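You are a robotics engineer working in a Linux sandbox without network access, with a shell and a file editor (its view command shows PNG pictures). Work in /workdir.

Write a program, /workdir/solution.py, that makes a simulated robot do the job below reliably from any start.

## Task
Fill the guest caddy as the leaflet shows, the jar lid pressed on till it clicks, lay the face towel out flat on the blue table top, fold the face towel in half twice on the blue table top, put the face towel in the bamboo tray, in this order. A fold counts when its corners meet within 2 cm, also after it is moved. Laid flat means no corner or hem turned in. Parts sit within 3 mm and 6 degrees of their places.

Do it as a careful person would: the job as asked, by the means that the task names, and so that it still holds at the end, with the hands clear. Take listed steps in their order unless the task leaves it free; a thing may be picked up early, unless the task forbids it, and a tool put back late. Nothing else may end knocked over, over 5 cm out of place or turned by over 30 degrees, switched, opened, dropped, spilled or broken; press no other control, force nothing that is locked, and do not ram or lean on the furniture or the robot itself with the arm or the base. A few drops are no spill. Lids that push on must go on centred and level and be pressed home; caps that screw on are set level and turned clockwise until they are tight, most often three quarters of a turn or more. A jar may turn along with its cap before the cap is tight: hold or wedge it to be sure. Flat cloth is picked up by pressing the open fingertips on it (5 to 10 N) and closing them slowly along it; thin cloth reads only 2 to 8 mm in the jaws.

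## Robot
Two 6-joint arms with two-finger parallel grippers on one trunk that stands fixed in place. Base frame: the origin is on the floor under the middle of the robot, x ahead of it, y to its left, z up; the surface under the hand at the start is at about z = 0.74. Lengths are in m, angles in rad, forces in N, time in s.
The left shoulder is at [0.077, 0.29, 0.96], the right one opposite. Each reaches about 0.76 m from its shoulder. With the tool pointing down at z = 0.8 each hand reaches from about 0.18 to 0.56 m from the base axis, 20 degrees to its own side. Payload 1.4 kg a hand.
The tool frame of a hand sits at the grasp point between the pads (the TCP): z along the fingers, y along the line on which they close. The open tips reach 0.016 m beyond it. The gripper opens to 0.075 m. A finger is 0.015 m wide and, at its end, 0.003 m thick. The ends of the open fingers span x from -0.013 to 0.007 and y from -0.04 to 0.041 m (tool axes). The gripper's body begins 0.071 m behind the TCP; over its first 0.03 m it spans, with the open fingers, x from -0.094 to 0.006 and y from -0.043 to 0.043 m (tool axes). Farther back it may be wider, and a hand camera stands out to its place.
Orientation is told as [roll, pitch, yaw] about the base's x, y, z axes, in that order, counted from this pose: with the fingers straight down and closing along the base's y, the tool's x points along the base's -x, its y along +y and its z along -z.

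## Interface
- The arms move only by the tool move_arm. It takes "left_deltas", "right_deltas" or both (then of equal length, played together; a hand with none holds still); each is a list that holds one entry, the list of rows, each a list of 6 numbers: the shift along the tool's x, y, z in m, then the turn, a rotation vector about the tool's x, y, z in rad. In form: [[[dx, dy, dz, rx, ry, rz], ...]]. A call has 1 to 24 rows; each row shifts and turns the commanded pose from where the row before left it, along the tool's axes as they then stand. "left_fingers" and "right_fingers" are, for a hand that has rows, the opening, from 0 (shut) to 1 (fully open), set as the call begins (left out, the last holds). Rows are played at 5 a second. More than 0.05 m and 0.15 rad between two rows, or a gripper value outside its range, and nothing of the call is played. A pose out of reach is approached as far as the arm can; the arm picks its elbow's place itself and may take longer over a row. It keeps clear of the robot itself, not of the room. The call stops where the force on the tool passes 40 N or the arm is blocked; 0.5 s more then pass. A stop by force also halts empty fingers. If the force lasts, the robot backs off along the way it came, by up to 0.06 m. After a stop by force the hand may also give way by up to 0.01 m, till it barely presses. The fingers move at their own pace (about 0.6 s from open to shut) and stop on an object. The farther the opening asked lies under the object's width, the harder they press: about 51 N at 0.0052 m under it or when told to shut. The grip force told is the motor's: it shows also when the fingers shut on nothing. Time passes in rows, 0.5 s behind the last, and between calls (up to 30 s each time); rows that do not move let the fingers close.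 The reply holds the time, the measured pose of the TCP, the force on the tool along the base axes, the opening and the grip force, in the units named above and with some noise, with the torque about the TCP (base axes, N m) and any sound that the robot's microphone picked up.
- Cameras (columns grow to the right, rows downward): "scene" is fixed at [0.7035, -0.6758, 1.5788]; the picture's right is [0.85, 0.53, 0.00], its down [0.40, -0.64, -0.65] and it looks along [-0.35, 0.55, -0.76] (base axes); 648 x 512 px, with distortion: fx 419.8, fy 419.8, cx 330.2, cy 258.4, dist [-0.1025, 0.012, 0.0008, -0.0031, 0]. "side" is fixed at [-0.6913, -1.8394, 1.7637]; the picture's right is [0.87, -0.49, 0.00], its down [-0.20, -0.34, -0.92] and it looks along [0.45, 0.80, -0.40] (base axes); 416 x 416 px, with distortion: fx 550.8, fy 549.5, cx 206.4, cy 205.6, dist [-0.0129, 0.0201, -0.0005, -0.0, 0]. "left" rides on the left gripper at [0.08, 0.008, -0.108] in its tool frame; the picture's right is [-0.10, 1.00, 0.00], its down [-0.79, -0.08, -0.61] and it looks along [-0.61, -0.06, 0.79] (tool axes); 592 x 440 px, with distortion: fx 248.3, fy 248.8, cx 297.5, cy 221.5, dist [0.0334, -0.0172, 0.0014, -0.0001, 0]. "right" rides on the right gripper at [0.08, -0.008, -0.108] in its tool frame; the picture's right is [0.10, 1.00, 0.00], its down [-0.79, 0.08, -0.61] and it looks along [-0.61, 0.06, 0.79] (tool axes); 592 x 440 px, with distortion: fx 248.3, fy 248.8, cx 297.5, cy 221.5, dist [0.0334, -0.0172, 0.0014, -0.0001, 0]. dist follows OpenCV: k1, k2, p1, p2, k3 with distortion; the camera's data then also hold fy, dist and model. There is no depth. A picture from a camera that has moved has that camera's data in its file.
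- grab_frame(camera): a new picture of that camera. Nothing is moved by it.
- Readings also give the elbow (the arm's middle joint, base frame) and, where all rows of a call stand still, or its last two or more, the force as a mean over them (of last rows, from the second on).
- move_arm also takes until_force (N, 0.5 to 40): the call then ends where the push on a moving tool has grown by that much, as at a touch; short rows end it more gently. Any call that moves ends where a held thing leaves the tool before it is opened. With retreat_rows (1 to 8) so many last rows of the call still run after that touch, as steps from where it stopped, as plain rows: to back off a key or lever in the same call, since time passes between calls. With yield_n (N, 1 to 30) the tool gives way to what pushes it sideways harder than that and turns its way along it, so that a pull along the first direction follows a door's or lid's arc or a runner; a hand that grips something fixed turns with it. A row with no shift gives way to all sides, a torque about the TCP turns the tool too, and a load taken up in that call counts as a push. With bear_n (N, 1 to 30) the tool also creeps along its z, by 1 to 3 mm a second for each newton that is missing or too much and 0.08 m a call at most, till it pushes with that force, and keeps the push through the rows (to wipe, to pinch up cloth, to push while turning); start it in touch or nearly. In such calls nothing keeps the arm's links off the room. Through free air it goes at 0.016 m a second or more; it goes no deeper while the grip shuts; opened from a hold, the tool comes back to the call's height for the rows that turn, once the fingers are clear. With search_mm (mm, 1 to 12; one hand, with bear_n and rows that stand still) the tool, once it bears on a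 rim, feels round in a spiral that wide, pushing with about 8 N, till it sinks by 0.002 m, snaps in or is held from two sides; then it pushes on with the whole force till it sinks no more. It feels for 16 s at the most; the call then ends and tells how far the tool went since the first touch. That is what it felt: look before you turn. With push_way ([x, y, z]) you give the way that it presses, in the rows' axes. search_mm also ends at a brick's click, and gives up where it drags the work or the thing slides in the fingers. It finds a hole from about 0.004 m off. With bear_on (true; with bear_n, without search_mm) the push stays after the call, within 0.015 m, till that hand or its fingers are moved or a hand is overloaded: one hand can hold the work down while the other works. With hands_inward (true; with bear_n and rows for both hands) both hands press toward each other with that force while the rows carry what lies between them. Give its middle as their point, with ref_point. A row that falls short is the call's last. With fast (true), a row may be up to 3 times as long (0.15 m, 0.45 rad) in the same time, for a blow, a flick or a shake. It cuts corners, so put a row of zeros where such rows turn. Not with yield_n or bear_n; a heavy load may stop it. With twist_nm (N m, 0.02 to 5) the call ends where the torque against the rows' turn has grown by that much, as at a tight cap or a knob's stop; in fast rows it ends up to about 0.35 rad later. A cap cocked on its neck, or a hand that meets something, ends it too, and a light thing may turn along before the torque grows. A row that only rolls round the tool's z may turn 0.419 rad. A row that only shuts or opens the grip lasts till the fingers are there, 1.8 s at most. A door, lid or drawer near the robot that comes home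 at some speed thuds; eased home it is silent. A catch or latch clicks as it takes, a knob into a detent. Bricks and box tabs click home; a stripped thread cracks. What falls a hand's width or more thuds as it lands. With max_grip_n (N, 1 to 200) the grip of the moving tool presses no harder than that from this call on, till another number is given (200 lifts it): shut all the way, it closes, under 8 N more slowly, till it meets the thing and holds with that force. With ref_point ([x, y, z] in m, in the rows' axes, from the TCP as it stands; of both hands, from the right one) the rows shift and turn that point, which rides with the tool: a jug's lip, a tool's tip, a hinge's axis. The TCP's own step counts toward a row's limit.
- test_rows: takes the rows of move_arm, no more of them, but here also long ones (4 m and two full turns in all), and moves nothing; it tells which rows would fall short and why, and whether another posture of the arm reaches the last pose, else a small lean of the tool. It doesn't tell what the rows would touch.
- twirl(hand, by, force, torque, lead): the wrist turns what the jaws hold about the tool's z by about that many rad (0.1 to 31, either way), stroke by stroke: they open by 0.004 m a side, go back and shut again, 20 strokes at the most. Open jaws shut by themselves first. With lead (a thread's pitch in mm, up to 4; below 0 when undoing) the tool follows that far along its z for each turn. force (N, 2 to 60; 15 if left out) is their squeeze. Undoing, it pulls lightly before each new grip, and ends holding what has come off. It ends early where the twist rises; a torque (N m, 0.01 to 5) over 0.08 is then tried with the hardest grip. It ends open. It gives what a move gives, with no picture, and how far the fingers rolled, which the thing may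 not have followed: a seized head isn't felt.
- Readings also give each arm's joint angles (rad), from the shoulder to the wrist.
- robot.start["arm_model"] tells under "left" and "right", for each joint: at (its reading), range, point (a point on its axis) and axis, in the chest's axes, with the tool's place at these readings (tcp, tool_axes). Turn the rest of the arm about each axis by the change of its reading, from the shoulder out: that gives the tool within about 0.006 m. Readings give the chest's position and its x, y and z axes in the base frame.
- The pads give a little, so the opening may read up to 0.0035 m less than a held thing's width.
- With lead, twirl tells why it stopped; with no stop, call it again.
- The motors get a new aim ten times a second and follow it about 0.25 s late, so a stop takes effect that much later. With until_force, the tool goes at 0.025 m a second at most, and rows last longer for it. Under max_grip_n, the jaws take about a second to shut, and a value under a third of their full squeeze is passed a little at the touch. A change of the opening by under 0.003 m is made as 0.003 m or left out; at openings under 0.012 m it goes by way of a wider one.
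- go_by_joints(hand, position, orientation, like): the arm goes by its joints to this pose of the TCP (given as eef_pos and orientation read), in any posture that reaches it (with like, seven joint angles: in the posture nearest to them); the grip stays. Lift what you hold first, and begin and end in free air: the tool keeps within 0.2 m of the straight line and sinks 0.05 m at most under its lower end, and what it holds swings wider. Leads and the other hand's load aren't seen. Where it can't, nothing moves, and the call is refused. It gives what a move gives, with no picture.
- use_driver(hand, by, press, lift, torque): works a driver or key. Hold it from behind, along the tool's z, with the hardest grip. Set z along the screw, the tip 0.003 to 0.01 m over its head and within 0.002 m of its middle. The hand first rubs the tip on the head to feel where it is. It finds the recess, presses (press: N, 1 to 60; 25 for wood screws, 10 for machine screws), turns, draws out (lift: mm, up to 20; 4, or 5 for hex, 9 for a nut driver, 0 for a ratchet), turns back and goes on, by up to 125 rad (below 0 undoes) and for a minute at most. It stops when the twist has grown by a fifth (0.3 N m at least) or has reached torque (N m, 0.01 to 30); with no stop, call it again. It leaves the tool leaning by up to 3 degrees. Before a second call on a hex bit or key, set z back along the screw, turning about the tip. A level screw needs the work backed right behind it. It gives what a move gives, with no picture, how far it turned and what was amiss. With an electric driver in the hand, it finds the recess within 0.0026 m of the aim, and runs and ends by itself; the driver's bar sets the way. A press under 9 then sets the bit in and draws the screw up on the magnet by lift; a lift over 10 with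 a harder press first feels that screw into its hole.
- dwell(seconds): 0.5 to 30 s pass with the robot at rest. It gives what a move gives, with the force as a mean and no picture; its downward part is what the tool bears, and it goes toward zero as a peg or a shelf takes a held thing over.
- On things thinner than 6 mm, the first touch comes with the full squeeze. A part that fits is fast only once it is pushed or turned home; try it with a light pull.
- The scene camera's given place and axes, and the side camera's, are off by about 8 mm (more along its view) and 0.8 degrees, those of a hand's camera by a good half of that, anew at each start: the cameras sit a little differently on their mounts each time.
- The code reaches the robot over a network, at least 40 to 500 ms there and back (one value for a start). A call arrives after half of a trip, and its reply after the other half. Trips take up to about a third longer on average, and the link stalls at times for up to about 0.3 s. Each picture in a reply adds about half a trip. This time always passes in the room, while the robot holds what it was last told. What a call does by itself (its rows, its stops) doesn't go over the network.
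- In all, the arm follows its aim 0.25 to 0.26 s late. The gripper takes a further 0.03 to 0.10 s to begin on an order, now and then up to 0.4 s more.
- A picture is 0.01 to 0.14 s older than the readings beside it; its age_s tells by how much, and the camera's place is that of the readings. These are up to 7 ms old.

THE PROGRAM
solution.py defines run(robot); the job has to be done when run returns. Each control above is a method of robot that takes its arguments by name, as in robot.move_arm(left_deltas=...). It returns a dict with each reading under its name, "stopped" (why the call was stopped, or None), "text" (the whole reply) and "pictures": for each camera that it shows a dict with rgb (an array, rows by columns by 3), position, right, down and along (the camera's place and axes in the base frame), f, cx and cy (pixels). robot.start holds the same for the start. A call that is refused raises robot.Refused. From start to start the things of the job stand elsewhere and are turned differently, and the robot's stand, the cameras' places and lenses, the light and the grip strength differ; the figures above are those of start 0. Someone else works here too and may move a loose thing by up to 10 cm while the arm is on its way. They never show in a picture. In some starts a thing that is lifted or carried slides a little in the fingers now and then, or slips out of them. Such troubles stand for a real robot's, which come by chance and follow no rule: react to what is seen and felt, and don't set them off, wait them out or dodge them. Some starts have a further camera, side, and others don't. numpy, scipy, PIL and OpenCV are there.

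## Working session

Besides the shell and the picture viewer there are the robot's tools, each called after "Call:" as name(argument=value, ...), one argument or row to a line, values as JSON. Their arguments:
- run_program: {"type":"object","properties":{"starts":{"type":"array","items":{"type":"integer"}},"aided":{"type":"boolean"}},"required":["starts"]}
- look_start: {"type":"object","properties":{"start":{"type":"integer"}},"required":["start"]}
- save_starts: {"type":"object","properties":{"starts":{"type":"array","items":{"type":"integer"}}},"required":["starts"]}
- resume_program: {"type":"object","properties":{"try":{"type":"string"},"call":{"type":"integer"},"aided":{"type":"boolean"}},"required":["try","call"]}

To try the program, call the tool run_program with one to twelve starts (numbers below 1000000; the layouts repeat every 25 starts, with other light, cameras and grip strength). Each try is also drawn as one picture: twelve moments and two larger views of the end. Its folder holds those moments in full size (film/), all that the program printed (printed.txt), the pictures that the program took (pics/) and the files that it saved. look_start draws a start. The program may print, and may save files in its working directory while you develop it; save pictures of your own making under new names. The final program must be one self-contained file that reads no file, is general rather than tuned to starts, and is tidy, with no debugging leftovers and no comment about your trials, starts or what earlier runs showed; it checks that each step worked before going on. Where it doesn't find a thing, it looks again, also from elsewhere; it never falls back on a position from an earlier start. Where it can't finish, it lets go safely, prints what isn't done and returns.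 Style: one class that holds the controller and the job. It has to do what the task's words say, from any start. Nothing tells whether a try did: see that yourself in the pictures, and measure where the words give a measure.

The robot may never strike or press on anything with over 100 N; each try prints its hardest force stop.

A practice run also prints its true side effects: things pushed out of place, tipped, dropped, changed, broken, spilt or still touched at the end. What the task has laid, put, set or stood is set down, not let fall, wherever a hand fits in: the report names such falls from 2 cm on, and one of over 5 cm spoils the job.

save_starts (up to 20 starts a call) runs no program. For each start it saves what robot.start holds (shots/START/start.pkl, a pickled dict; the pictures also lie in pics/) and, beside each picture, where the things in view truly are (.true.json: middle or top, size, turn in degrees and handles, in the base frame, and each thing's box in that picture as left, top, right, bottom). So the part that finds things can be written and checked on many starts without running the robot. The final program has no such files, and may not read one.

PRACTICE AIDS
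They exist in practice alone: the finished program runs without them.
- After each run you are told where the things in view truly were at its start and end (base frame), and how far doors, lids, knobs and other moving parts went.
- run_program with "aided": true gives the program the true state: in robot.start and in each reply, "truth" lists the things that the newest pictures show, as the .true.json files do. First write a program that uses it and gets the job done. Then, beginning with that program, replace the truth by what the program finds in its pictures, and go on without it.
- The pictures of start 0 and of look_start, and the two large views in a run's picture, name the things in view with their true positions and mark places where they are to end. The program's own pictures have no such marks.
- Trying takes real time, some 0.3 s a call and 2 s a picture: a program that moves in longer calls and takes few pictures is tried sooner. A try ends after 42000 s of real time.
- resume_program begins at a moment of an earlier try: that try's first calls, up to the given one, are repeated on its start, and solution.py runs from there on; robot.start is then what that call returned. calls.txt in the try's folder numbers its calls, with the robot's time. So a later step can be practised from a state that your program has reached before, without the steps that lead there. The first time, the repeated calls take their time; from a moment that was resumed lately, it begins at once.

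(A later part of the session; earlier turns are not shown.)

```bash
cd /workdir; cat src/50_core.py src/55_move.py src/57_plan.py
```

```text
# ---------------------------------------------------------------------------- the controller

# What the filter holds.  For each arm: the lasting and the passing errors of its joint readings,
# the turn and shift of its camera on the mount, and the shift of the whole arm.  Then x, y and
# yaw of the caddy and of the tray.
LASTING = {"left": np.arange(0, 6), "right": np.arange(21, 27)}
PASSING = {"left": np.arange(6, 12), "right": np.arange(27, 33)}
MOUNT = {"left": np.arange(12, 18), "right": np.arange(33, 39)}
SHIFT = {"left": np.arange(18, 21), "right": np.arange(39, 42)}
LANDMARK = {"caddy": np.arange(42, 45), "tray": np.arange(45, 48)}
PASSING_SPREAD = np.array([0.0015, 0.002, 0.002, 0.002, 0.002, 0.003])

STIFFNESS = np.array([80.0, 80.0, 80.0, 40.0, 10.0, 10.0])   # of the joints, N m per rad
LAG = np.array([0.005, 0.012, 0.008, 0.008, 0.006, 0.006])   # of a joint behind its aim, rad

# Where the hands look from at first: x, y, yaw and pitch.
LOOKOUTS = {
    "left": [(0.38, 0.26, 0.0, 0.25), (0.37, 0.42, 1.2, 0.0), (0.36, 0.2, -1.1, 0.0),
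             (0.27, 0.44, 0.1, 0.0)],
    "right": [(0.29, -0.36, 0.0, 0.05), (0.39, -0.42, -0.9, 0.0), (0.38, -0.34, 0.9, 0.0),
              (0.39, -0.08, 0.8, 0.25)]}
PITCHES = (0.0, 0.15, 0.3, 0.45, 0.6, 0.7, -0.2, -0.4)


class GuestCaddyJob:
    """The robot's controller, and the job in terms of it."""

    def __init__(self, robot):
        self.robot, self.reading = robot, robot.start
        chest = np.array(robot.start["chest position"])
        self.arms = {hand: chain(robot.start["arm_model"][hand], chest) for hand in HANDS}
        self.aims = {hand: self.angles(hand) for hand in HANDS}
        self.adrift = set()
        self.last_seen = dict(self.aims)
        self.mean, self.spread = np.zeros(48), np.zeros((48, 48))
        self.cameras, self.table = {}, {}
        for hand in HANDS:
            self.reset(LASTING[hand], [0.02, 0.02, 0.025, 0.05, 0.05, 0.05])
            self.reset(SHIFT[hand], [0.003] * 3)
            # The readings put the TCP within millimetres, so the two errors largely cancel there.
            tcp, _, *joints = forward(self.arms[hand], self.aims[hand])
            tie = np.eye(len(self.mean))
            tie[np.ix_(SHIFT[hand], LASTING[hand])] = -jacobian(tcp, *joints)[3:]
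            self.spread = tie @ self.spread @ tie.T
            self.reset(PASSING[hand], PASSING_SPREAD)
            self.reset(MOUNT[hand], [0.008] * 3 + [0.005] * 3)
            view = make_view(robot.start["pictures"][hand])
            p, axes = self.read_pose(hand)
            self.cameras[hand] = ((view.place - p) @ axes, view.axes @ axes)
            self.table[hand] = np.array([130.0, 145.0, 160.0])
        self.fingers_seen = set()
        self.things = {}
        self.held = {}
        self.table_front = self.leaflet = self.cloth = self.heap = None

    # ------------------------------------------------------------------------ where the arms are

    def read_pose(self, hand):
        turn = Rotation.from_euler("xyz", self.reading[hand + "_orientation"])
        return np.array(self.reading[hand + "_eef_pos"]), turn.as_matrix() @ DOWN

    def angles(self, hand, pose=None):
        """The joint angles that go with a pose as it is read, by default the present one."""
        arm = self.arms[hand]
        near = np.array(self.reading[hand + "_joint angles"])[arm.used]
        return inverse(arm, *(pose or self.read_pose(hand)), near, margin=-0.1)[0]

    def true_arm(self, hand):
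        """The chain that turns the angles read into the true pose."""
        arm, shift = self.arms[hand], self.mean[SHIFT[hand]]
        zero = arm.zero - self.mean[LASTING[hand]] - self.mean[PASSING[hand]]
        return Record(**{**vars(arm), "zero": zero, "points": arm.points + shift,
                         "tcp": arm.tcp + shift})

    def pose(self, hand):
        """The TCP and the tool's axes as they truly are."""
        return forward(self.true_arm(hand), self.angles(hand))[:2]

    def reset(self, entries, spread, mean=0.0):
        self.spread[entries, :] = self.spread[:, entries] = 0.0
        self.spread[entries, entries] = np.square(spread)
        self.mean[entries] = mean

    def learn(self, slope, before, fit):
        """Takes a fit into the filter; before is the covariance that the fit began with."""
        gain = self.spread @ slope.T @ np.linalg.inv(before)
        self.mean += gain @ fit.twist
        self.spread -= gain @ (before - fit.spread) @ gain.T
        self.spread = (self.spread + self.spread.T) / 2
        for name, entries in LANDMARK.items():
            if name in self.things:
                x, y, yaw = self.mean[entries]
                self.things[name] = Record(p=np.array([x, y, TABLE]), axes=yawed(yaw))

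    def place_camera(self, view):
        """Gives a hand's view the place that its camera truly had, as far as that is known."""
        view.tcp, view.tool, *view.joints = forward(self.true_arm(view.hand), view.angles)
        (place, axes), mount = self.cameras[view.hand], self.mean[MOUNT[view.hand]]
        view.place = view.tcp + view.tool @ (place + mount[3:])
        view.axes = axes @ rot(mount[:3]).T @ view.tool.T

    def view_slope(self, view, p, rides=False):
        """How the filter's entries turn and shift a thing at p in the view."""
        slope, hand = np.zeros((6, len(self.mean))), view.hand
        slope[:3, MOUNT[hand][:3]] = slope[3:, MOUNT[hand][3:]] = -view.tool
        slope[3:, MOUNT[hand][:3]] = skew(p - view.place) @ view.tool
        if not rides:
            slope[:, LASTING[hand]] = slope[:, PASSING[hand]] = -jacobian(p, *view.joints)
            slope[3:, SHIFT[hand]] = -np.eye(3)
        return slope

    # ------------------------------------------------------------------------ looking

    def look(self, hand):
        """A new picture from a hand, with all that it tells of the arm's errors taken in."""
        view = make_view(self.robot.grab_frame(camera=hand)["pictures"][hand])
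        place, axes = self.cameras[hand]
        tool = view.axes.T @ axes
        view.hand, view.angles = hand, self.angles(hand, (view.place - tool @ place, tool))
        kept = np.exp(-np.abs(view.angles - self.last_seen[hand]).max() / 0.3)
        entries = PASSING[hand]
        self.mean[entries] *= kept
        self.spread[entries, :] *= kept
        self.spread[:, entries] *= kept
        self.spread[entries, entries] += (1.05 - kept ** 2) * PASSING_SPREAD ** 2
        self.last_seen[hand] = view.angles
        self.place_camera(view)
        colour = table_colour(view)
        self.table[hand] = self.table[hand] if colour is None else colour
        balance(view, self.table[hand])
        if hand not in self.fingers_seen and self.reading[hand + "_opening"] > 0.074:
            self.see_fingers(view)
        view.own = hand_mask(view, self.reading[hand + "_opening"])
        view.landmarks = [name for name in LANDMARK if self.see_landmark(view, name)]
        return view

    def see_fingers(self, view):
        slope = self.view_slope(view, view.tcp, rides=True)
        before = slope @ self.spread @ slope.T + np.diag([0.004] * 3 + [0.0005] * 3) ** 2
        fit = fit_fingers(view, view.tcp, view.tool, before)
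        if fit.share > 0.8:
            self.learn(slope, before, fit)
            self.place_camera(view)
            self.fingers_seen.add(view.hand)

    def covered(self, view, *but):
        """Mask of what hides other things in the view: the robot and the parts."""
        things = [(name, thing.p, thing.axes) for name, thing in self.things.items()
                  if name in SEATS and name not in but and name not in self.held]
        for name, grip in self.held.items():
            if name not in but and grip.hand == view.hand:
                things.append((name, view.tcp + view.tool @ grip.p, view.tool @ grip.axes))
        return hidden_by(view, things)

    def see_landmark(self, view, name):
        """Fits the caddy or the tray where it is known to be; failing that, wherever it shows."""
        hidden, entries = self.covered(view), LANDMARK[name]
        mask = colour_mask(view, SHAPES[name].colours)
        if name in self.things:
            thing = self.things[name]
            if overlap(view, name, mask, hidden, thing.p, thing.axes)[1] < 0.3:
                return False
            self.spread[entries, entries] += np.square([0.0002, 0.0002, 0.001])
            found = locate(view, name, [self.mean[entries]], hidden)
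            if found and self.fit_landmark(view, name, hidden, found):
                return True
        found = locate(view, name, blob_seeds(view, name, hidden, on_table), hidden)
        if found is None or found.score < 0.45:
            return False
        saved = self.mean.copy(), self.spread.copy(), dict(self.things)
        yaw = wrap(heading(found.axes[:, 0]), min(SHAPES[name].period, np.pi))
        for half_turn in (0.0, np.pi)[:1 + (name == "caddy")]:
            found.axes = yawed(yaw + half_turn)
            self.reset(entries, [0.1, 0.1, 0.3], [*found.p[:2], yaw + half_turn])
            self.things[name] = found
            if self.fit_landmark(view, name, hidden, found, least=130):
                return True
        self.mean, self.spread, self.things = saved
        return False

    def fit_landmark(self, view, name, hidden, start, least=50):
        thing = self.things[name]
        slope = self.view_slope(view, thing.p)
        slope[[3, 4, 2], LANDMARK[name]] = 1.0
        before = slope @ self.spread @ slope.T + np.diag([0.001] * 3 + [0.0002] * 3) ** 2
        fit = fit_thing(view, name, thing.p, thing.axes, before, hidden, start)
        surprise = fit.twist @ np.linalg.solve(before, fit.twist)
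        if fit.share < 0.6 or fit.count < least or surprise > 60:
            return False
        self.learn(slope, before, fit)
        self.place_camera(view)
        return True

    # ------------------------------------------------------------------------ moving

    def play(self, aims, fingers=None, **options):
        """Takes the hands' aims through lists of joint angles, one row each; tells of a stop."""
        aims = {hand: np.array([self.aims[hand], *angles]) for hand, angles in aims.items()}
        while True:
            rows = {hand: self.rows(hand, angles) for hand, angles in aims.items()}
            long = np.any([(norm(r[:, :3]) > 0.048) | (norm(r[:, 3:]) > 0.145)
                           for r in rows.values()], 0)
            if not long.any():
                break
            i = np.flatnonzero(long)
            aims = {hand: np.insert(q, i + 1, (q[i] + q[i + 1]) / 2, 0) for hand, q in aims.items()}
        for hand, opening in (fingers or {}).items():
            options[hand + "_fingers"] = float(np.clip(opening / OPENING, 0.0, 1.0))
        for first in range(0, len(long), 24):
            for hand in aims:
                options[hand + "_deltas"] = [rows[hand][first:first + 24].tolist()]
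            self.reading = self.robot.move_arm(**options)
            stop = self.reading["stopped"] or next(
                (key for key in self.reading if "out of reach" in key), None)
            for hand in aims:
                self.aims[hand] = aims[hand][:first + 25][-1]
                if stop or "bear_n" in options:
                    self.aims[hand] = self.angles(hand)
                    self.adrift.add(hand)
            if stop:
                break
        return stop

    def rows(self, hand, angles):
        poses = [forward(self.arms[hand], q)[:2] for q in angles]
        return np.array([[*(p2 - p1) @ axes1, *rotvec(axes1.T @ axes2)]
                         for (p1, axes1), (p2, axes2) in zip(poses, poses[1:])])

    def force(self, hand):
        return np.array(self.reading.get(hand + "_mean force", self.reading[hand + "_wrist_force"]))

    def route(self, hand, poses, counts):
        """Joint angles along even arcs round the shoulder through true poses, in so many steps."""
        arm, angles = self.true_arm(hand), [self.angles(hand)]
        for (p, axes), count in zip(poses, counts):
            begin, (end, miss) = angles[-1], reach(arm, p, axes, 0.02)
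            if miss > 0.004:
                raise Trouble(f"the {hand} hand cannot reach {np.round(p, 3)}")
            here, there = (forward(arm, q)[0] - arm.points[0] for q in (begin, end))
            swing = wrap(heading(there) - heading(here))
            for share in np.arange(1, count + 1) / count:
                q = begin + share * (end - begin)
                offset = yawed(share * swing) @ (here + share * (there @ yawed(swing) - here))
                angles.append(inverse(arm, arm.points[0] + offset, forward(arm, q)[1], q, 0.02)[0])
        return np.array(angles)

    def routes(self, paths, step):
        """Routes of equal length for hands that move together."""
        counts = []
        for hand, poses in paths.items():
            stops = [self.pose(hand), *poses]
            counts.append([max(1.0, norm(p2 - p1) / step, norm(rotvec(axes2 @ axes1.T)) / 0.12)
                           for (p1, axes1), (p2, axes2) in zip(stops, stops[1:])])
        counts = np.ceil(np.max(counts, 0) - 1e-3).astype(int)
        return {hand: self.route(hand, poses, counts) for hand, poses in paths.items()}

    def move(self, paths, step=0.035, press=0.0, rest=0, **options):
        """Moves hands through their lists of true poses, ahead of the joints' friction.

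        With press they then push down with that force; rest adds rows that stand still.
        """
        routes, aims = self.routes(paths, step), {}
        for hand, angles in routes.items():
            lag, aims[hand] = np.clip(self.aims[hand] - angles[0], -LAG, LAG), []
            for before, q in zip(angles, angles[1:]):
                lag = np.clip(lag + 4 * (q - before), -LAG, LAG)
                aims[hand].append(q + lag)
            if press:
                push = self.give(hand, angles[-1], -press * UP)
                aims[hand] += [aims[hand][-1] + push * share for share in (0.34, 0.67, 1.0)]
            aims[hand] += aims[hand][-1:] * rest
        stop = self.play(aims, **options)
        if not stop and not press and "bear_n" not in options:
            # After a stop the robot's aim is only roughly known; a free move shows where it is.
            for hand in self.adrift & set(paths):
                self.aims[hand] = self.aims[hand] + self.angles(hand) - routes[hand][-1]
            self.adrift -= set(paths)
        return stop

    def give(self, hand, q, force):
        """How far the aim has to lie beyond the joints for the tool to push with a force."""
        tcp, _, *joints = forward(self.arms[hand], q)
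        return force @ jacobian(tcp, *joints)[3:] / STIFFNESS

    def settle(self, hand, pose, within=0.001, tries=3):
        """Nudges a free hand till its readings put it at the pose."""
        for _ in range(tries):
            p, axes = self.pose(hand)
            if norm((pose[0] - p) * [1, 1, 0.5]) < within and norm(rotvec(pose[1] @ axes.T)) < 0.02:
                break
            q = self.angles(hand)
            wanted = inverse(self.true_arm(hand), *pose, q)[0]
            self.play({hand: [self.aims[hand] + wanted - q]})

    def go(self, hand, *poses, opening=None, **options):
        fingers = None if opening is None else {hand: opening}
        return self.move({hand: poses}, fingers=fingers, **options)

    def grip(self, openings, rows=3, **options):
        """Opens or shuts fingers while the hands stand still."""
        return self.play({hand: [self.aims[hand]] * rows for hand in openings}, openings, **options)

    # ------------------------------------------------------------------------ choosing poses

    def solids(self, *but):
        return [solid_of(name, thing) for name, thing in self.things.items()
                if name not in but and name not in self.held] + [self.leaflet] * bool(self.leaflet)

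    def reaches(self, hand, *poses, opening=OPENING):
        """Whether the arm takes these poses with something to spare."""
        arm = self.true_arm(hand)
        for p, axes in poses:
            if norm(p - 0.22 * axes[:, 2] - arm.points[1]) > 0.56:
                return False
            q, miss = reach(arm, p, axes, 0.08)
            if (miss > 5e-4 or body_gap(self.arms[hand], q, opening) < 0.0
                    or inverse(arm, p + 0.012 * unit(p - arm.points[1]), axes, q, 0.08)[1] > 5e-4):
                return False
        return True

    def room(self, hand, pose, opening, rise, solids):
        """The gap that a hand keeps on its way down to a pose; -1 where it cannot get there."""
        poses = [raised(pose, height) for height in {0.0, rise / 2, rise}]
        least = min(gaps(hand_points(*pose, opening), solids).min() for pose in poses)
        return least if least > 0 and self.reaches(hand, *poses, opening=opening) else -1.0

    def apart(self, poses, opening=OPENING):
        return arms_gap(self.arms, {hand: reach(self.true_arm(hand), *poses[hand])[0]
                                    for hand in HANDS}, opening)

    def bearing(self, hand, p):
        return heading(at(p, 0.0) - self.arms[hand].points[0])

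    def lifted(self, hand, pose, level):
        """The pose raised to a level, and drawn in or out as far as the arm needs for that."""
        p, axes = pose
        inward = unit(at(self.arms[hand].points[0] - p, 0.0))
        for pull in sorted(np.arange(-0.08, 0.2, 0.02), key=abs):
            high = at(p, max(p[2], level)) + pull * inward, axes
            if self.reaches(hand, high):
                return high
        return pose

    def leeway(self, paths, opening):
        """By how much moving hands keep farther from things than they should; below 0 if not."""
        routes = self.routes(paths, 0.02)
        arms = {hand: self.true_arm(hand) for hand in HANDS}
        angles, solids, table = {hand: self.angles(hand) for hand in HANDS}, self.solids(), []
        solids += [self.heap] if self.heap else []
        for stage in zip(*routes.values()):
            angles.update(zip(routes, stage))
            row = [[arms_gap(self.arms, angles, opening) + 0.01]]
            for hand in routes:
                p, axes, joints, _ = forward(arms[hand], angles[hand])
                points = [hand_points(p, axes, opening)] + [
                    (np.vstack(SHAPES[name].bodies) @ grip.axes.T + grip.p) @ axes.T + p
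                    for name, grip in self.held.items() if grip.hand == hand]
                row += [[body_gap(self.arms[hand], angles[hand], opening) + 0.01],
                        gaps(np.vstack(points), solids), gaps(joints[3:], solids) - 0.04]
            table.append(np.concatenate(row))
        wanted = np.minimum(0.02, np.minimum(table[0], table[-1]) - 0.004)
        return (np.array(table) - wanted).min()

    def travel(self, goals, opening=None):
        """Takes hands to their poses by the lowest way that is clear."""
        fingers = None if opening is None else dict.fromkeys(goals, opening)
        width = opening or max(self.reading[hand + "_opening"] for hand in goals)
        for _ in range(2):
            ways = []
            for level in (0.0, 0.86, 0.9, 0.95, 1.0):
                paths = {hand: [self.lifted(hand, pose, level) for pose in (self.pose(hand), goal)]
                         * (level > 0) + [goal] for hand, goal in goals.items()}
                ways.append((self.leeway(paths, width), paths))
                if ways[-1][0] >= 0:
                    break
            leeway, paths = max(ways, key=lambda way: way[0])
            if leeway < -0.012:
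                raise Trouble("no clear way for the " + " and ".join(goals) + " hand")
            stop = self.move(paths, fingers=fingers)
            if not stop or all(norm(self.pose(hand)[0] - goals[hand][0]) < 0.012 for hand in goals):
                return
            if "out of reach" not in stop:
                break
        raise Trouble(stop)

    def vantage(self, hand, points):
        """A pose from which the hand's camera shows most of the points, steeply and from near."""
        place, camera = self.cameras[hand]
        shoulder = self.arms[hand].points[0]
        facing, poses, costs = self.bearing(hand, points.mean(0)), [], []
        spots = np.array([at(shoulder + far * yawed(facing + swing)[:, 0], z) for far, swing, z in product(
            np.arange(0.2, 0.56, 0.04), (-0.6, -0.3, 0.0, 0.3, 0.6), (0.92, 0.96, 1.0, 1.04, 1.08))])
        for yaw, pitch in product(np.arange(-1.6, 1.61, 0.4), (-0.15, 0.0, 0.15, 0.3, 0.45)):
            axes = tool_axes(facing + yaw, pitch)
            eyes = spots + axes @ place
            rays = points - eyes[:, None]
            x, y, depth = np.moveaxis(rays @ axes @ camera.T, -1, 0)
            x, y = np.abs(x) / np.maximum(depth, 0.01), y / np.maximum(depth, 0.01)
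            shown = (x < 1.1) & (np.abs(y) < 0.82) & ((y < -0.15) | (x > np.minimum(0.55 + 0.75 * y, 0.8)))
            cost = 3 * (1 - shown.mean(1)) + (norm(rays[..., :2]) / -rays[..., 2]).mean(1) \
                + norm(rays).mean(1)
            poses += [(spot, axes) for spot in spots]
            costs += list(np.where(eyes[:, 0] > STAND.half[0] + 0.01, cost, np.inf))
        return next(poses[i] for i in np.argsort(costs)
                    if self.room(hand, poses[i], OPENING, 0.0, self.solids()) > 0.025)

    def rest_pose(self, hand):
        return np.array([0.29, SIDE[hand] * 0.42, 0.99]), tool_axes(SIDE[hand] * 0.3, 0.05)

    def park(self, *hands):
        """Takes empty hands out to their own sides."""
        goals = {hand: self.rest_pose(hand) for hand in hands
                 if norm(self.pose(hand)[0] - self.rest_pose(hand)[0]) > 0.03}
        if goals:
            self.travel(goals, OPENING)
```

```bash
cd /workdir; cat src/60_find.py src/65_parts.py src/70_towel.py
```

```text
    # ------------------------------------------------------------------------ finding things

    def survey(self, hands, shift=0.0):
        """Pictures from the hands' lookouts, or from beside them."""
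        views = []
        for lookouts in zip(*(LOOKOUTS[hand] for hand in hands)):
            self.travel({hand: self.lifted(hand, (at([x + 0.4 * shift, y - SIDE[hand] * shift], 0.99),
                                                  tool_axes(yaw + 4 * shift, pitch)), 0.0)
                         for hand, (x, y, yaw, pitch) in zip(hands, lookouts)}, OPENING)
            views += [self.look(hand) for hand in hands]
        for view in views:
            self.place_camera(view)
        return views

    def see_room(self, views):
        """Finds the table's front edge and the leaflet."""
        table, _ = plan_map(views, [colour_mask(view, ["table"]) for view in views], TABLE)
        white, _ = plan_map(views, [colour_mask(view, ["white"]) for view in views], TABLE)
        beyond, _ = plan_map(views, [view.light < -0.45 for view in views], TABLE)
        ahead = PLAN[..., 0] - self.things["caddy"].p[0]
        front = straight_edge(beyond * (ahead < -0.1), table)
        leaflet = straight_edge(table * (ahead > 0.0), white)
        if front is not None:
            self.table_front = front[:, 0].max()
        if leaflet is not None:
            self.leaflet = leaflet_solid(leaflet)

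    def see_part(self, views, name, near=None):
        """Finds a part that stands on the table, anywhere or near a place; tells if it did."""
        def allowed(x, y):
            point = np.array([[x, y, TABLE + 0.01]])
            return (0.14 < x < self.things["caddy"].p[0] + 0.2 and -0.3 < y < 0.68
                    and gaps(point, self.solids(*SHAPES)).min() > 0.0
                    and (near is None or norm(point[0, :2] - near[:2]) < 0.16))

        hidden, found = [self.covered(view, name) for view in views], []
        for view, mask in zip(views, hidden):
            thing = locate(view, name, blob_seeds(view, name, mask, allowed), mask)
            if thing and thing.score > 0.4 and all(norm(thing.p - f.p) > 0.01 for f in found):
                found.append(thing)
        for thing in found:
            seed = [*thing.p[:2], heading(thing.axes[:, 0])]
            again = [locate(view, name, [seed], mask) for view, mask in zip(views, hidden)]
            scores = [a.score if norm(a.p - thing.p) < 0.02 else 0.0 for a in again if a]
            thing.score = np.mean(sorted(scores)[-2:])
        best = max(found, key=lambda thing: thing.score, default=None)
        if best is None or best.score < 0.55:
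            return False
        self.things[name] = best
        return True

    def fit_part(self, view, name):
        """Sharpens a standing part's place by its outline in a near view."""
        thing = self.things[name]
        turn = 0.1 if SHAPES[name].period else 1e-4
        spread = np.diag([0.004, 0.004, turn, 0.004, 0.004, 0.0007]) ** 2
        fit = fit_thing(view, name, thing.p, thing.axes, spread, self.covered(view, name))
        if fit.share > 0.4:
            self.things[name] = Record(p=at(fit.p, thing.p[2]), axes=yawed(heading(fit.axes[:, 0])))
        return fit

    def find(self, names, hands=("left",)):
        """Looks for things from ever new places till all are found."""
        for shift in (0.0, 0.05, -0.05):
            views = self.survey(hands, shift)
            if "caddy" in self.things:
                if self.leaflet is None:
                    self.see_room(views)
                for name in names:
                    if name in SEATS and name not in self.things:
                        self.see_part(views, name)
            if all(name in self.things for name in names):
                return views
        raise Trouble("cannot find the " + ", ".join(n for n in names if n not in self.things))

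    # ------------------------------------------------------------------------ the caddy's parts

    def seat(self, name):
        """The pose in which a part belongs."""
        caddy, (along, height) = self.things["caddy"], SEATS[name]
        return Record(p=caddy.p + caddy.axes @ [0.0, along, height], axes=caddy.axes)

    def hold_pose(self, name, thing, yaw, pitch):
        axes = tool_axes(yaw, pitch)
        return thing.p + HOLDS[name].height * UP - axes @ PAD, axes

    def best_hold(self, name, thing, pitch, slack, but):
        """The yaw at which the left hand best gets round a part, and how good that is."""
        facing = self.bearing("left", thing.p)
        yaws = facing + np.arange(-2.0, 2.01, 0.2)
        if SHAPES[name].period:
            yaws = heading(thing.axes[:, 0]) + np.array([0.0, np.pi])
        best, solids = (-1.0, 0.0), self.solids(name, *but)
        for yaw in sorted(wrap(yaws - facing) + facing, key=lambda y: abs(y - facing / 2)):
            bias = 0.002 * abs(yaw - facing / 2)
            if best[0] > 0.014 - bias:
                break
            room = self.room("left", self.hold_pose(name, thing, yaw, pitch),
                             HOLDS[name].width + slack, HOLDS[name].rise, solids)
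            best = max(best, (min(room, 0.014) - bias, yaw))
        return best

    def plan_hold(self, name, goal):
        """The hand's pitch, its yaw at the part, and its yaw at the goal; None if none will do."""
        plans = []
        for pitch in PITCHES:
            take, yaw = self.best_hold(name, self.things[name], pitch, 0.024, ())
            put, put_yaw = self.best_hold(name, goal, pitch, 0.01, HOLDS[name].bed)
            if min(take, put) > -0.5:
                plans.append((min(take, put) + 0.2 * (take + put) - 0.008 * abs(pitch),
                              Record(pitch=pitch, yaw=yaw, put_yaw=put_yaw, take=take, put=put)))
        return max(plans, key=lambda plan: plan[0])[1] if plans else None

    def pick(self, name, goal):
        """Takes a part off the table in a hold that also suits its goal."""
        hand, hold = "left", HOLDS[name]
        opening = min(OPENING, hold.width + 0.024)
        for _ in range(5):
            if name not in self.things:
                self.find([name])
            plan, before = self.plan_hold(name, goal), self.things[name]
            if plan is None:
                raise Trouble(f"no way to take the {name}")
            pose = self.hold_pose(name, before, plan.yaw, plan.pitch)
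            self.travel({hand: raised(pose, hold.rise)}, opening)
            view = self.look(hand)
            if not self.see_part([view], name, before.p):
                del self.things[name]
                continue
            self.fit_part(view, name)
            thing = self.things[name]
            turn = wrap(heading(thing.axes[:, 0]) - heading(before.axes[:, 0]), np.pi)
            turn *= bool(SHAPES[name].period)
            if norm(thing.p - before.p) < 0.012 and abs(turn) < 0.25:
                break
        else:
            raise Trouble(f"the {name} does not stay put")
        pose = self.hold_pose(name, thing, plan.yaw + turn, plan.pitch)
        self.go(hand, raised(pose, hold.rise - 0.005), raised(pose, 0.002), step=0.015)
        self.settle(hand, pose, 0.002, 2)
        self.fit_part(self.look(hand), name)
        p, axes = self.pose(hand)
        thing = self.things[name]
        self.grip({hand: 0.0}, max_grip_n=hold.force)
        if abs(self.reading[hand + "_opening"] - hold.width + 0.001) > 0.005:
            self.grip({hand: opening}, rows=2)
            self.go(hand, raised(pose, hold.rise), step=0.02)
            raise Trouble(f"missed the {name}")
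        across = yawed(heading(axes[:, 1]) - np.pi / 2)
        middle = (thing.p + hold.height * UP - p) @ axes * [1, 0, 1]
        self.held[name] = Record(hand=hand, p=middle - hold.height * axes[2], axes=axes.T @ across,
                                 spread=np.diag([0.01, 0.04, 0.02, 0.002, 0.0007, 0.0015]) ** 2)
        stop = self.go(hand, raised(pose, hold.rise), step=0.015)
        if stop:
            raise Trouble(stop)
        return plan

    def see_held(self, view, name):
        """Fits the part in the fingers."""
        grip = self.held[name]
        turn = np.kron(np.eye(2), view.tool)
        fit = fit_thing(view, name, view.tcp + view.tool @ grip.p, view.tool @ grip.axes,
                        turn @ grip.spread @ turn.T, self.covered(view, name))
        if fit.share > 0.4:
            grip.p, grip.axes = (fit.p - view.tcp) @ view.tool, view.tool.T @ fit.axes
        return fit

    def carry_pose(self, name, goal, yaw):
        """The pose of the hand, facing about this way, that has the held part at the goal."""
        grip = self.held[name]
        axes = goal.axes @ grip.axes.T
        turn = wrap(yaw - heading(axes[:, 1]) + np.pi / 2)
        if SHAPES[name].period:
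            turn = np.pi * round(turn / np.pi)
        axes = yawed(turn) @ axes
        return goal.p - axes @ grip.p, axes

    def insert(self, name, yaw):
        """Sets the held part into its seat."""
        hand, hold = "left", HOLDS[name]
        over = hold.depth + 0.008
        self.travel({hand: raised(self.carry_pose(name, self.seat(name), yaw), over + 0.008)})
        for _ in range(2):
            self.see_held(self.look(hand), name)
            pose = self.carry_pose(name, self.seat(name), yaw)
            self.go(hand, raised(pose, over), step=0.01)
            self.settle(hand, raised(pose, over))
        self.go(hand, pose, step=0.005, press=4.0, rest=1)
        self.look(hand)
        if self.pose(hand)[0][2] - pose[0][2] > hold.depth / 2:
            self.play({hand: [self.aims[hand]] * 2}, bear_n=8.0, search_mm=5.0,
                      push_way=(-self.pose(hand)[1][2]).tolist())
            self.look(hand)
        if name == "lid":
            for force in (12.0, 22.0, 32.0):
                self.go(hand, self.pose(hand), press=force, rest=1)
        self.go(hand, self.pose(hand))
        self.grip({hand: hold.width + 0.01}, rows=2)
        del self.held[name]
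        self.things[name] = self.seat(name)
        self.go(hand, raised(self.pose(hand), hold.rise), step=0.015)
        self.look(hand)

    def fill_caddy(self):
        for name in SEATS:
            self.insert(name, self.pick(name, self.seat(name)).put_yaw)

    # ------------------------------------------------------------------------ handling cloth

    def see_towel(self, points=None):
        """The towel's whole outline, from as many places as that takes."""
        points = self.cloth.points[::20] if points is None else points
        views, cloth = [], None
        for hand in ("right", "left") * 3:
            middle = points.mean(0)
            wider = np.column_stack([points + 0.02 * unit(points - middle),
                                     np.full(len(points), TABLE)])
            pose = next(filter(None, (
                self.vantage(hand, share * wider + (1 - share) * at(middle, TABLE), least=0.3)
                for share in (1.0, 0.7, 0.3))), None)
            if pose is None:
                continue
            self.park(OTHER[hand])
            self.travel({hand: pose}, OPENING)
            views.append(self.look(hand))
            cloth = cloth_outline(views)
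            if cloth is None:
                points = self.towel_place()
            elif cloth.seen.mean() < 0.985:
                points = cloth.points[~cloth.seen][::5]
            elif len(views) < 2:
                points = cloth.points[::20]
            else:
                break
        if cloth is None:
            raise Trouble("cannot find the towel")
        self.cloth = cloth
        return cloth

    def towel_place(self):
        """Corners of the freest square for the flat towel: near left, near right, far right and
        far left."""
        solids, best = self.solids()[2:], (-np.inf, None)
        square = TOWEL / 2 * np.array([[-1, 1], [-1, -1], [1, -1], [1, 1]])
        sheet = block(square[1:3, 0], square[2:, 1], (0.0, 0.0), 0.03)
        shoulders = np.array([self.arms[hand].points[0, :2] for hand in HANDS + HANDS[::-1]])
        front = max(self.table_front, 0.185)
        for x, y, yaw in product(front + np.arange(0.155, 0.22, 0.005), np.arange(-0.3, 0.15, 0.01),
                                 (0.0, -0.1, 0.1, -0.2, 0.2)):
            corners = square @ yawed(yaw)[:2, :2].T + [x, y]
            far = norm(corners - shoulders).max()
            value = min(corners[:, 0].min() - front, 0.025) - 0.4 * max(far - 0.62, 0.0) \
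                - 0.01 * far - 0.02 * abs(yaw)
            if value > best[0]:
                cloth = sheet @ yawed(yaw).T + [x, y, CLOTH]
                value -= 0.5 * np.maximum(0.035 - gaps(cloth, solids), 0.0).sum()
                best = max(best, (value, corners), key=lambda option: option[0])
        return best[1]

    def spot(self, hand, xy, yaw, z=CLOTH):
        """The fingers' ends at a place, the hand as upright as it can be there; or None."""
        facing = self.bearing(hand, xy)
        yaw = facing + wrap(yaw - facing)
        for pitch in sorted(PITCHES, key=abs):
            if self.room(hand, tip_at(xy, z, tool_axes(yaw, pitch)), PINCH, 0.04,
                         self.solids()) > 0.006:
                return Record(tip=at(xy, z), yaw=yaw, pitch=pitch,
                              cost=abs(pitch) + 0.1 * abs(yaw - facing))
        return None

    def pair(self, options, *stages):
        """The cheapest of each hand's options that keep the arms apart at all stages; or None."""
        plans = [dict(zip(options, choice)) for choice in product(*options.values())]
        for plan in sorted(plans, key=plan_cost):
            if len(plan) == 1 or all(
                    self.apart({hand: spot_pose(getattr(plan[hand], stage)) for hand in HANDS},
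                               PINCH) > 0.0 for stage in stages):
                return plan
        return None

    def corner_spot(self, hand, corner, twist):
        spot = self.spot(hand, corner.xy + INSET * corner.inward,
                         heading(corner.inward) + SIDE[hand] * twist)
        return spot and Record(**vars(spot), corner=corner)

    def plan_lay(self, hem, square):
        """How the hands take a hem and lay it along the near side of the square; or None."""
        plans, side = [], unit(square[1] - square[0])
        for flip in (1, -1):
            options = {hand: [] for hand in HANDS}
            for hand, end, along, goal in zip(HANDS, hem.ends[::flip], hem.along[::flip],
                                              corners_of(square)):
                goal.xy = square[0] + side * (along if flip == 1 else TOWEL - along)
                for twist, cost in TWISTS.items():
                    take = self.corner_spot(hand, end, twist)
                    put = take and self.corner_spot(hand, goal, twist)
                    if put:
                        options[hand].append(Record(
                            take=take, put=put, cost=cost + take.cost + put.cost + 0.3 * (flip < 0)))
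            plans.append(self.pair(options, "take", "put"))
        return min(filter(None, plans), key=plan_cost, default=None)

    def pinch(self, spots):
        """Presses the open fingers on the cloth and shuts them."""
        self.travel({hand: raised(spot_pose(spot), 0.05) for hand, spot in spots.items()}, PINCH)
        for hand, spot in spots.items():
            spot.tip = spot.tip + at(corner_shift(self.look(hand), spot.corner), 0.0)
        poses = {hand: spot_pose(spot) for hand, spot in spots.items()}
        self.move({hand: [raised(pose, 0.03), pose] for hand, pose in poses.items()},
                  step=0.012, press=6.0, rest=1)
        self.grip(dict.fromkeys(spots, 0.0), max_grip_n=50.0)
        self.move({hand: [raised(pose, 0.015)] for hand, pose in poses.items()}, step=0.01)
        if not self.holds_cloth(spots):
            raise Trouble("missed the towel")

    def holds_cloth(self, hands):
        return all(self.reading[hand + "_opening"] > 0.0012 for hand in hands)

    def aloft(self, hand, tips, yaws, pitches):
        """Poses with the fingers' ends at the tips, leaning where the arm needs it."""
        def pose(i, lean):
            across = turned_left(unit(tips[i, :2] - self.arms[hand].points[0, :2]))
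            return tip_at(tips[i], tips[i, 2],
                          rot(-lean * at(across, 0.0)) @ tool_axes(yaws[i], pitches[i]))

        leans = np.array([next((lean for lean in sorted(np.arange(-0.6, 1.5, 0.1), key=abs)
                                if self.room(hand, pose(i, lean), 0.0, 0.0, self.fixed) > 0.005), 0.0)
                          for i in range(len(tips))])
        slope = 0.1 * np.abs(np.arange(len(tips))[:, None] - np.arange(len(tips)))
        leans = np.maximum((leans - slope).max(1), 0.0) + np.minimum((leans + slope).min(1), 0.0)
        return [pose(i, lean) for i, lean in enumerate(leans)]

    def carry(self, lines, turns, step=0.02):
        """Takes the fingers' ends along lines of as many points, in step with each other, while
        each hand turns from the attitude of one spot to that of another."""
        run = np.cumsum([0.0, *np.max([norm(np.diff(line, axis=0)) for line in lines.values()], 0)])
        where = np.linspace(0.0, run[-1], int(run[-1] / step) + 2)[1:]
        share, paths = where / run[-1], {}
        for hand, line in lines.items():
            first, last = turns[hand]
            tips = np.column_stack([np.interp(where, run, values) for values in np.transpose(line)])
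            paths[hand] = self.aloft(hand, tips, first.yaw + share * (last.yaw - first.yaw),
                                     first.pitch + share * (last.pitch - first.pitch))
        return self.move(paths, step=0.07)

    def tip(self, hand):
        p, axes = self.pose(hand)
        return p + axes @ TIP

    def withdraw(self, hands):
        """Opens the fingers and lifts the hands clear of the cloth."""
        self.grip(dict.fromkeys(hands, PINCH), rows=2)
        self.move({hand: [self.lifted(hand, self.pose(hand), 0.84)] for hand in hands}, step=0.02)
```

```bash
cd /workdir; cat src/20_shapes.py; cat dev/xw.py dev/x6.py dev/spy.py dev/x5.py dev/build.sh
```

```text
# ---------------------------------------------------------------------------- the things

# Colours as log(red / green) and log(blue / green), counted from the table's, with their spread.
COLOURS = {
    "table": (0.0, 0.0, 0.075, 0.075), "white": (0.125, -0.16, 0.09, 0.11),
    "wood": (0.3, -0.53, 0.17, 0.24), "towel": (0.32, -1.15, 0.25, 0.33),
    "pink": (0.45, -0.04, 0.19, 0.16), "purple": (0.38, 0.38, 0.22, 0.22),
    "teal": (-0.65, -0.09, 0.42, 0.17), "green": (-0.28, -0.54, 0.22, 0.27),
}


def shape(colours, bodies, size, lines=(), period=None):
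    """A thing as convex bodies (their corners), with edges that are bright on their left side.

    size is half its length along x and y, and its height; period is the least turn that
    leaves it looking the same, or None for a round thing.
    """
    edges = [resampled(line, 0.004) for line in lines] or [(np.empty((0, 3)), np.empty((0, 3)))]
    return Record(colours=colours, bodies=[np.vstack(body) for body in bodies], period=period,
                  size=np.array(size), edges=np.vstack([e[0] for e in edges]),
                  ways=np.vstack([e[1] for e in edges]))


# Where each part belongs: along the caddy's y, and the height of its foot over the table.
SEATS = {"dish": (-0.0315, 0.008), "soap": (-0.0315, 0.022), "jar": (0.0335, 0.008),
         "lid": (0.0335, 0.050), "bottle": (-0.0945, 0.008), "mug": (0.0935, 0.008)}
RECESSES = {"dish": (0.0367, 0.0267, 0.0005), "jar": (0.0226,) * 3, "bottle": (0.0167,) * 3,
            "mug": (0.0247,) * 3}
SHAPES = {
    "caddy": shape(["wood"], [[ring(0.048, 0.13, 0.0, z, 4) for z in (0.0, 0.022)]],
                   (0.048, 0.13, 0.022), period=2 * np.pi,
                   lines=[ring(0.048, 0.13, 0.0, 0.022, 4)]
                   + [ring(*size, 0.0205)[::-1] + [0, SEATS[part][0], 0]
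                      for part, size in RECESSES.items()]),
    "tray": shape(["wood"], [[ring(0.105, 0.105, 0.011, z) for z in (0.0, 0.022)]],
                  (0.105, 0.105, 0.022), period=np.pi / 2,
                  lines=[ring(0.105, 0.105, 0.011, 0.022), ring(0.1, 0.1, 0.007, 0.022)[::-1]]),
    "dish": shape(["white"], [[ring(0.036, 0.026, 0.003, z, 16) for z in (0.001, 0.0255)]],
                  (0.036, 0.026, 0.026), period=np.pi),
    "soap": shape(["pink"], [[ring(0.028 - d, 0.0185 - d, 0.005 - d, z, 16) for d, z in
                              ((0.003, 0.0), (0.0, 0.004), (0.0, 0.018), (0.003, 0.022))]],
                  (0.028, 0.0185, 0.022), period=np.pi),
    "jar": shape(["white"], [[circle(0.0218, 0.001), circle(0.0218, 0.043)],
                             [circle(0.0195, 0.043), circle(0.0195, 0.054)]],
                 (0.022, 0.022, 0.054)),
    "lid": shape(["purple"], [[circle(0.023, 0.0), circle(0.023, 0.015)]], (0.023, 0.023, 0.015)),
    "bottle": shape(["green", "white"], [[circle(0.0158, 0.0), circle(0.0158, 0.066)],
                                         [circle(0.01, 0.07), circle(0.01, 0.089)]],
                    (0.016, 0.016, 0.089)),
    "mug": shape(["teal"], [[circle(0.024, 0.0), circle(0.027, 0.085)]], (0.027, 0.027, 0.085)),
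}


def hold(name, height, width, depth, bed=("caddy",), force=25.0):
    """How a part is held: the height of the fingers' ends over its foot and its width there;
    how deep it goes into its seat, and what the fingers may come near to there."""
    return Record(height=height, width=width, depth=depth, bed=bed, force=force,
                  rise=SHAPES[name].size[2] - height + 0.03)


HOLDS = {"dish": hold("dish", 0.016, 0.052, 0.014),
         "soap": hold("soap", 0.011, 0.037, 0.012, ("caddy", "dish")),
         "jar": hold("jar", 0.028, 0.044, 0.014),
         "lid": hold("lid", 0.004, 0.046, 0.012, ("jar",)),
         "bottle": hold("bottle", 0.042, 0.032, 0.014),
         "mug": hold("mug", 0.064, 0.053, 0.014)}

# The open finger on the side of +y as its camera sees it: up the back, over the tip, down the pad.
FINGER_LINE = np.array([
    [0.006, 0.0523, -0.0289], [0.006, 0.0478, -0.0189], [0.006, 0.0444, -0.0089],
    [0.006, 0.0428, 0.0011], [0.007, 0.0401, 0.0111], [0.0072, 0.0375, 0.0111],
    [-0.007, 0.0375, 0.0111], [-0.0146, 0.0375, 0.0031], [-0.0275, 0.0376, -0.0149]])


def on_table(x, y):
    return 0.12 < x < 0.85 and -0.8 < y < 0.7

def tw(J, tag, cams=('scene',)):
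    for c in cams: J.robot.grab_frame(camera=c)
    t = J.robot.thing('face towel')
    if t is None: return log(tag, 'no truth')
    c = np.array(t['own_corners'])
    log(tag, 'open', t['lies_open'], 'top', t['top_z'], (c * 1000).round().astype(int).tolist(), 'sides', mm(norm(c - np.roll(c, -1, 0))), 'jaws', [J.reading[h + '_opening'] for h in HANDS])
    return c
def seen(J, tag, points=None):
    cl = J.see_towel(points); q = quadrangle(cl); tw(J, tag)
    log('   seen', round(cl.seen.mean(), 2), 'area', round(cl.area, 4), q and (mm(q.corners), 'sides', mm(q.sides), 'missing', mm(q.missing), 'misfit', mm(q.misfit)))
    return cl, q
def ordered(q):
    c = q.corners; return np.roll(c, -int(np.argmin(c[:, 0] - c[:, 1])), 0)
def choose(J, cl, sq):
    best = None
    for hem in hems(cl)[:12]:
        if best and best[0] < hem.doubt + 0.3: break
        plan = J.plan_lay(hem, sq)
        if plan and (best is None or hem.doubt + 0.4 * plan_cost(plan) < best[0]): best = hem.doubt + 0.4 * plan_cost(plan), hem, plan
    if best is None: raise Trouble('no plan')
    log('LAY doubt %.2f' % best[1].doubt, best[1].along, [e.xy for e in best[1].ends], {h: (round(o.take.yaw, 2), o.take.pitch, round(o.put.yaw, 2), o.put.pitch) for h, o in best[2].items()}, sq.mean(0))
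    return best[2]
PATHS = {  # (ahead, height over table, step)
    'slow45': ([(0.30, 0.30), (0.04, 0.04)], 0.015),
    'fast45': ([(0.30, 0.335), (0.02, 0.06)], 0.045),
    'shallow': ([(0.30, 0.29), (0.22, 0.255), (0.03, 0.05)], 0.015),
    'fastshallow': ([(0.30, 0.30), (0.22, 0.255), (0.03, 0.05)], 0.04),
}
def lay(J, plan, sq, trials, gather=0.015):
    J.pinch({h: o.take for h, o in plan.items()})
    tw(J, 'pinched')
    ahead = unit(sq[3] - sq[0]); left = turned_left(ahead)
    G = [gather]
    def pt(h, d, z): return at(plan[h].put.tip[:2] + d * ahead - SIDE[h] * G[0] / 2 * left, TABLE + z)
    top = {h: Record(yaw=J.bearing(h, pt(h, 0.3, 0)) * 0.5 + 0.5 * plan[h].put.yaw, pitch=0.0) for h in HANDS}
    now = {h: plan[h].take for h in HANDS}
    for name, G[0] in trials:
        path, step = PATHS[name]
        def first(h):
            t = J.tip(h); return [t, t + 0.04 * UP, at((t + pt(h, 0.15, 0)) / 2, 0.95), pt(h, 0.2, 0.33), pt(h, 0.28, 0.33), pt(h, *path[0])]
        if J.carry({h: first(h) for h in HANDS}, {h: (now[h], top[h]) for h in HANDS}, 0.025): raise Trouble('carry')
        J.robot.dwell(seconds=1.5); c0 = tw(J, 'hang')
        if J.carry({h: [J.tip(h), *[pt(h, *p) for p in path[1:]], pt(h, 0.0, 0.016)] for h in HANDS}, {h: (top[h], plan[h].put) for h in HANDS}, step): raise Trouble('carry')
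        c = tw(J, 'laid'); now = {h: plan[h].put for h in HANDS}
        far = np.argsort(-c[:, 0])[:2]; far = far[np.argsort(-c[far, 1])]
        log('RESULT', name, G[0], 'open', J.robot.thing('face towel')['lies_open'], 'hang z', mm(c0[far, 2] - TABLE), 'dx', mm(c0[far, 0] - pt('left', 0.3, 0)[0]), 'far ahead of tips', mm(c[far, 0] - [J.tip(h)[0] for h in HANDS]), 'jaws', [J.reading[h + '_opening'] for h in HANDS])
    def pose(h, out, z):
        o = plan[h].put; return tip_at(pt(h, 0, 0)[:2] - out * o.corner.inward, z, tool_axes(o.yaw, o.pitch))
    J.move({h: [pose(h, 0.005, CLOTH + 0.008)] for h in HANDS}, step=0.01)
    J.move({h: [pose(h, 0.015, CLOTH + 0.012), pose(h, 0.015, CLOTH + 0.06)] for h in HANDS}, step=0.007, fingers=dict.fromkeys(HANDS, 0.025))
def main(robot):
    J = GuestCaddyJob(robot)
    J.find(['caddy', 'tray'], HANDS)
    for n in SEATS:
        t = true_of(J, n)
        if t: J.things[n] = Record(p=t[0], axes=yawed(t[1]))
    rng = np.random.default_rng(int(robot.start['left_eef_pos'][0] * 1e4))
    sq = J.towel_place(); cl, q = seen(J, 'start', sq + [0.04, 0]); full = False
    for i in range(4):
        try:
            plan = choose(J, cl, sq)
            whole = norm(plan['left'].put.tip - plan['right'].put.tip) > 0.26 and cl.area > 0.06
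            trials = [(n, g) for g in (0.005, 0.025) for n in PATHS] if whole else [('fastshallow', 0.015)]
            lay(J, plan, sq, [trials[k] for k in rng.permutation(len(trials))]); full = whole
        except Trouble as e:
            log('TROUBLE', e); J.withdraw(HANDS)
        cl, q = seen(J, 'FLAT', sq)
        if full: break
    J.park(*HANDS)
run = tapped(main)

TRUE_NAME = dict(dish='soap dish', soap='guest soap', jar='balm jar', lid='jar lid', bottle='lotion bottle', mug='tooth mug', caddy='guest caddy', tray='bamboo tray')
def mm(v): return np.round(np.asarray(v) * 1000, 1).tolist()
def true_of(J, name):
    t = next((t for t in J.robot.truth or [] if t['name'] == TRUE_NAME[name] and 'centre' in t), None)
    return t and (np.array([*t['centre'][:2], t['foot_top_z'][0]]), np.radians(t['yaw'] + 90), t['tilt'])
def versus(J, name):
    t, th = true_of(J, name), J.things.get(name)
    if not t or not th: return f'{name} none'
    per = SHAPES[name].period
    return f"{name} {mm(th.p - t[0])}" + (' %.1fdeg' % np.degrees(wrap(heading(th.axes[:, 0]) - t[1], min(per, np.pi))) if per else '')
def in_seat(J, name):
    t, c = true_of(J, name), true_of(J, 'caddy')
    if not t or not c: return 'no truth'
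    return f"true rel seat {mm((t[0] - c[0]) @ yawed(c[1]) - [0, SEATS[name][0], SEATS[name][1]])} yaw {np.degrees(wrap(t[1] - c[1], np.pi)):.0f} tilt {t[2]}"
def spy(name, say):
    if not hasattr(GuestCaddyJob, name): return
    f = getattr(GuestCaddyJob, name)
    def g(self, *a, **k):
        try: r = f(self, *a, **k)
        except Trouble as e:
            if not getattr(e, 'told', 0): log('TROUBLE in', name, e); e.told = 1
            raise
        try: s = say(self, r, *a, **k)
        except Exception as e: s = 'spy error %r' % e
        if s is not None: log(name, s)
        return r
    setattr(GuestCaddyJob, name, g)
def short(r): return r and {k: np.round(v, 3).tolist() for k, v in vars(r).items() if isinstance(v, (float, int, np.floating))}
spy('find', lambda J, r, names, *a, **k: [versus(J, n) for n in J.things] + [J.table_front, [v.landmarks for v in r]])
spy('see_part', lambda J, r, views, n, *a: f'{n} ' + ('%.2f' % J.things[n].score if r else 'NOT FOUND'))
spy('fit_part', lambda J, r, v, n: f'{versus(J, n)} share {r.share:.2f} n {r.count} {v.landmarks}')
spy('plan_hold', lambda J, r, n, *a, **k: f'{n} {short(r)}')
spy('see_held', lambda J, r, v, n: f'{n} twist {mm(r.twist[:3] @ v.tool)} {mm(r.twist[3:] @ v.tool)} share {r.share:.2f} n {r.count} {v.landmarks} est rel seat {mm((r.p - J.seat(n).p) @ J.seat(n).axes)} {in_seat(J, n)}')
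spy('settle', lambda J, r, h, pose, *a, **k: f'err {mm(J.pose(h)[0] - pose[0])} ' + ''.join(in_seat(J, n) for n in J.held))
spy('grip', lambda J, r, o, *a, **k: [(J.reading[h + '_opening'], J.reading[h + '_finger_force']) for h in o])
spy('go', lambda J, r, h, *p, **k: f"press {k['press']} err {mm(J.pose(h)[0] - p[-1][0])} F {J.force(h)} " + ''.join(in_seat(J, n) for n in J.held) if k.get('press') else None)
spy('play', lambda J, r, aims, *a, **k: 'SEARCH ' + ''.join(in_seat(J, n) for n in J.held) if 'search_mm' in k else None)
spy('travel', lambda J, r, *a, **k: None)
spy('pick', lambda J, r, n, *a, **k: None)
spy('insert', lambda J, r, n, *a, **k: f'DONE {n} {in_seat(J, n)} {versus(J, "caddy")}')
STATES = {}
_look = GuestCaddyJob.look
def look(self, hand):
    STATES[_T[1] + 1] = pickle.dumps({k: v for k, v in vars(self).items() if k not in ('robot', 'arms') and k != 'reading'} | {'reading': {k: v for k, v in self.reading.items() if k not in ('pictures', 'text')}})
    pickle.dump(STATES, open('states.pkl', 'wb'))
    return _look(self, hand)
GuestCaddyJob.look = look
def main(robot):
    J = GuestCaddyJob(robot)
    J.find(['caddy', 'tray', *SEATS], HANDS)
    J.park('right')
    J.fill_caddy()
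    J.park('left'); robot.grab_frame(camera='scene')
    print([n + ' ' + in_seat(J, n)[14:] for n in SEATS])
run = tapped(main)
#!/bin/bash
# usage: build.sh [experiment files...]; with none: the clean solution
cd /workdir
if [ $# -eq 0 ]; then cat src/*.py > solution.py; else cat src/*.py dev/harness.py "$@" > solution.py; fi
python -m py_compile solution.py && wc -l solution.py
```

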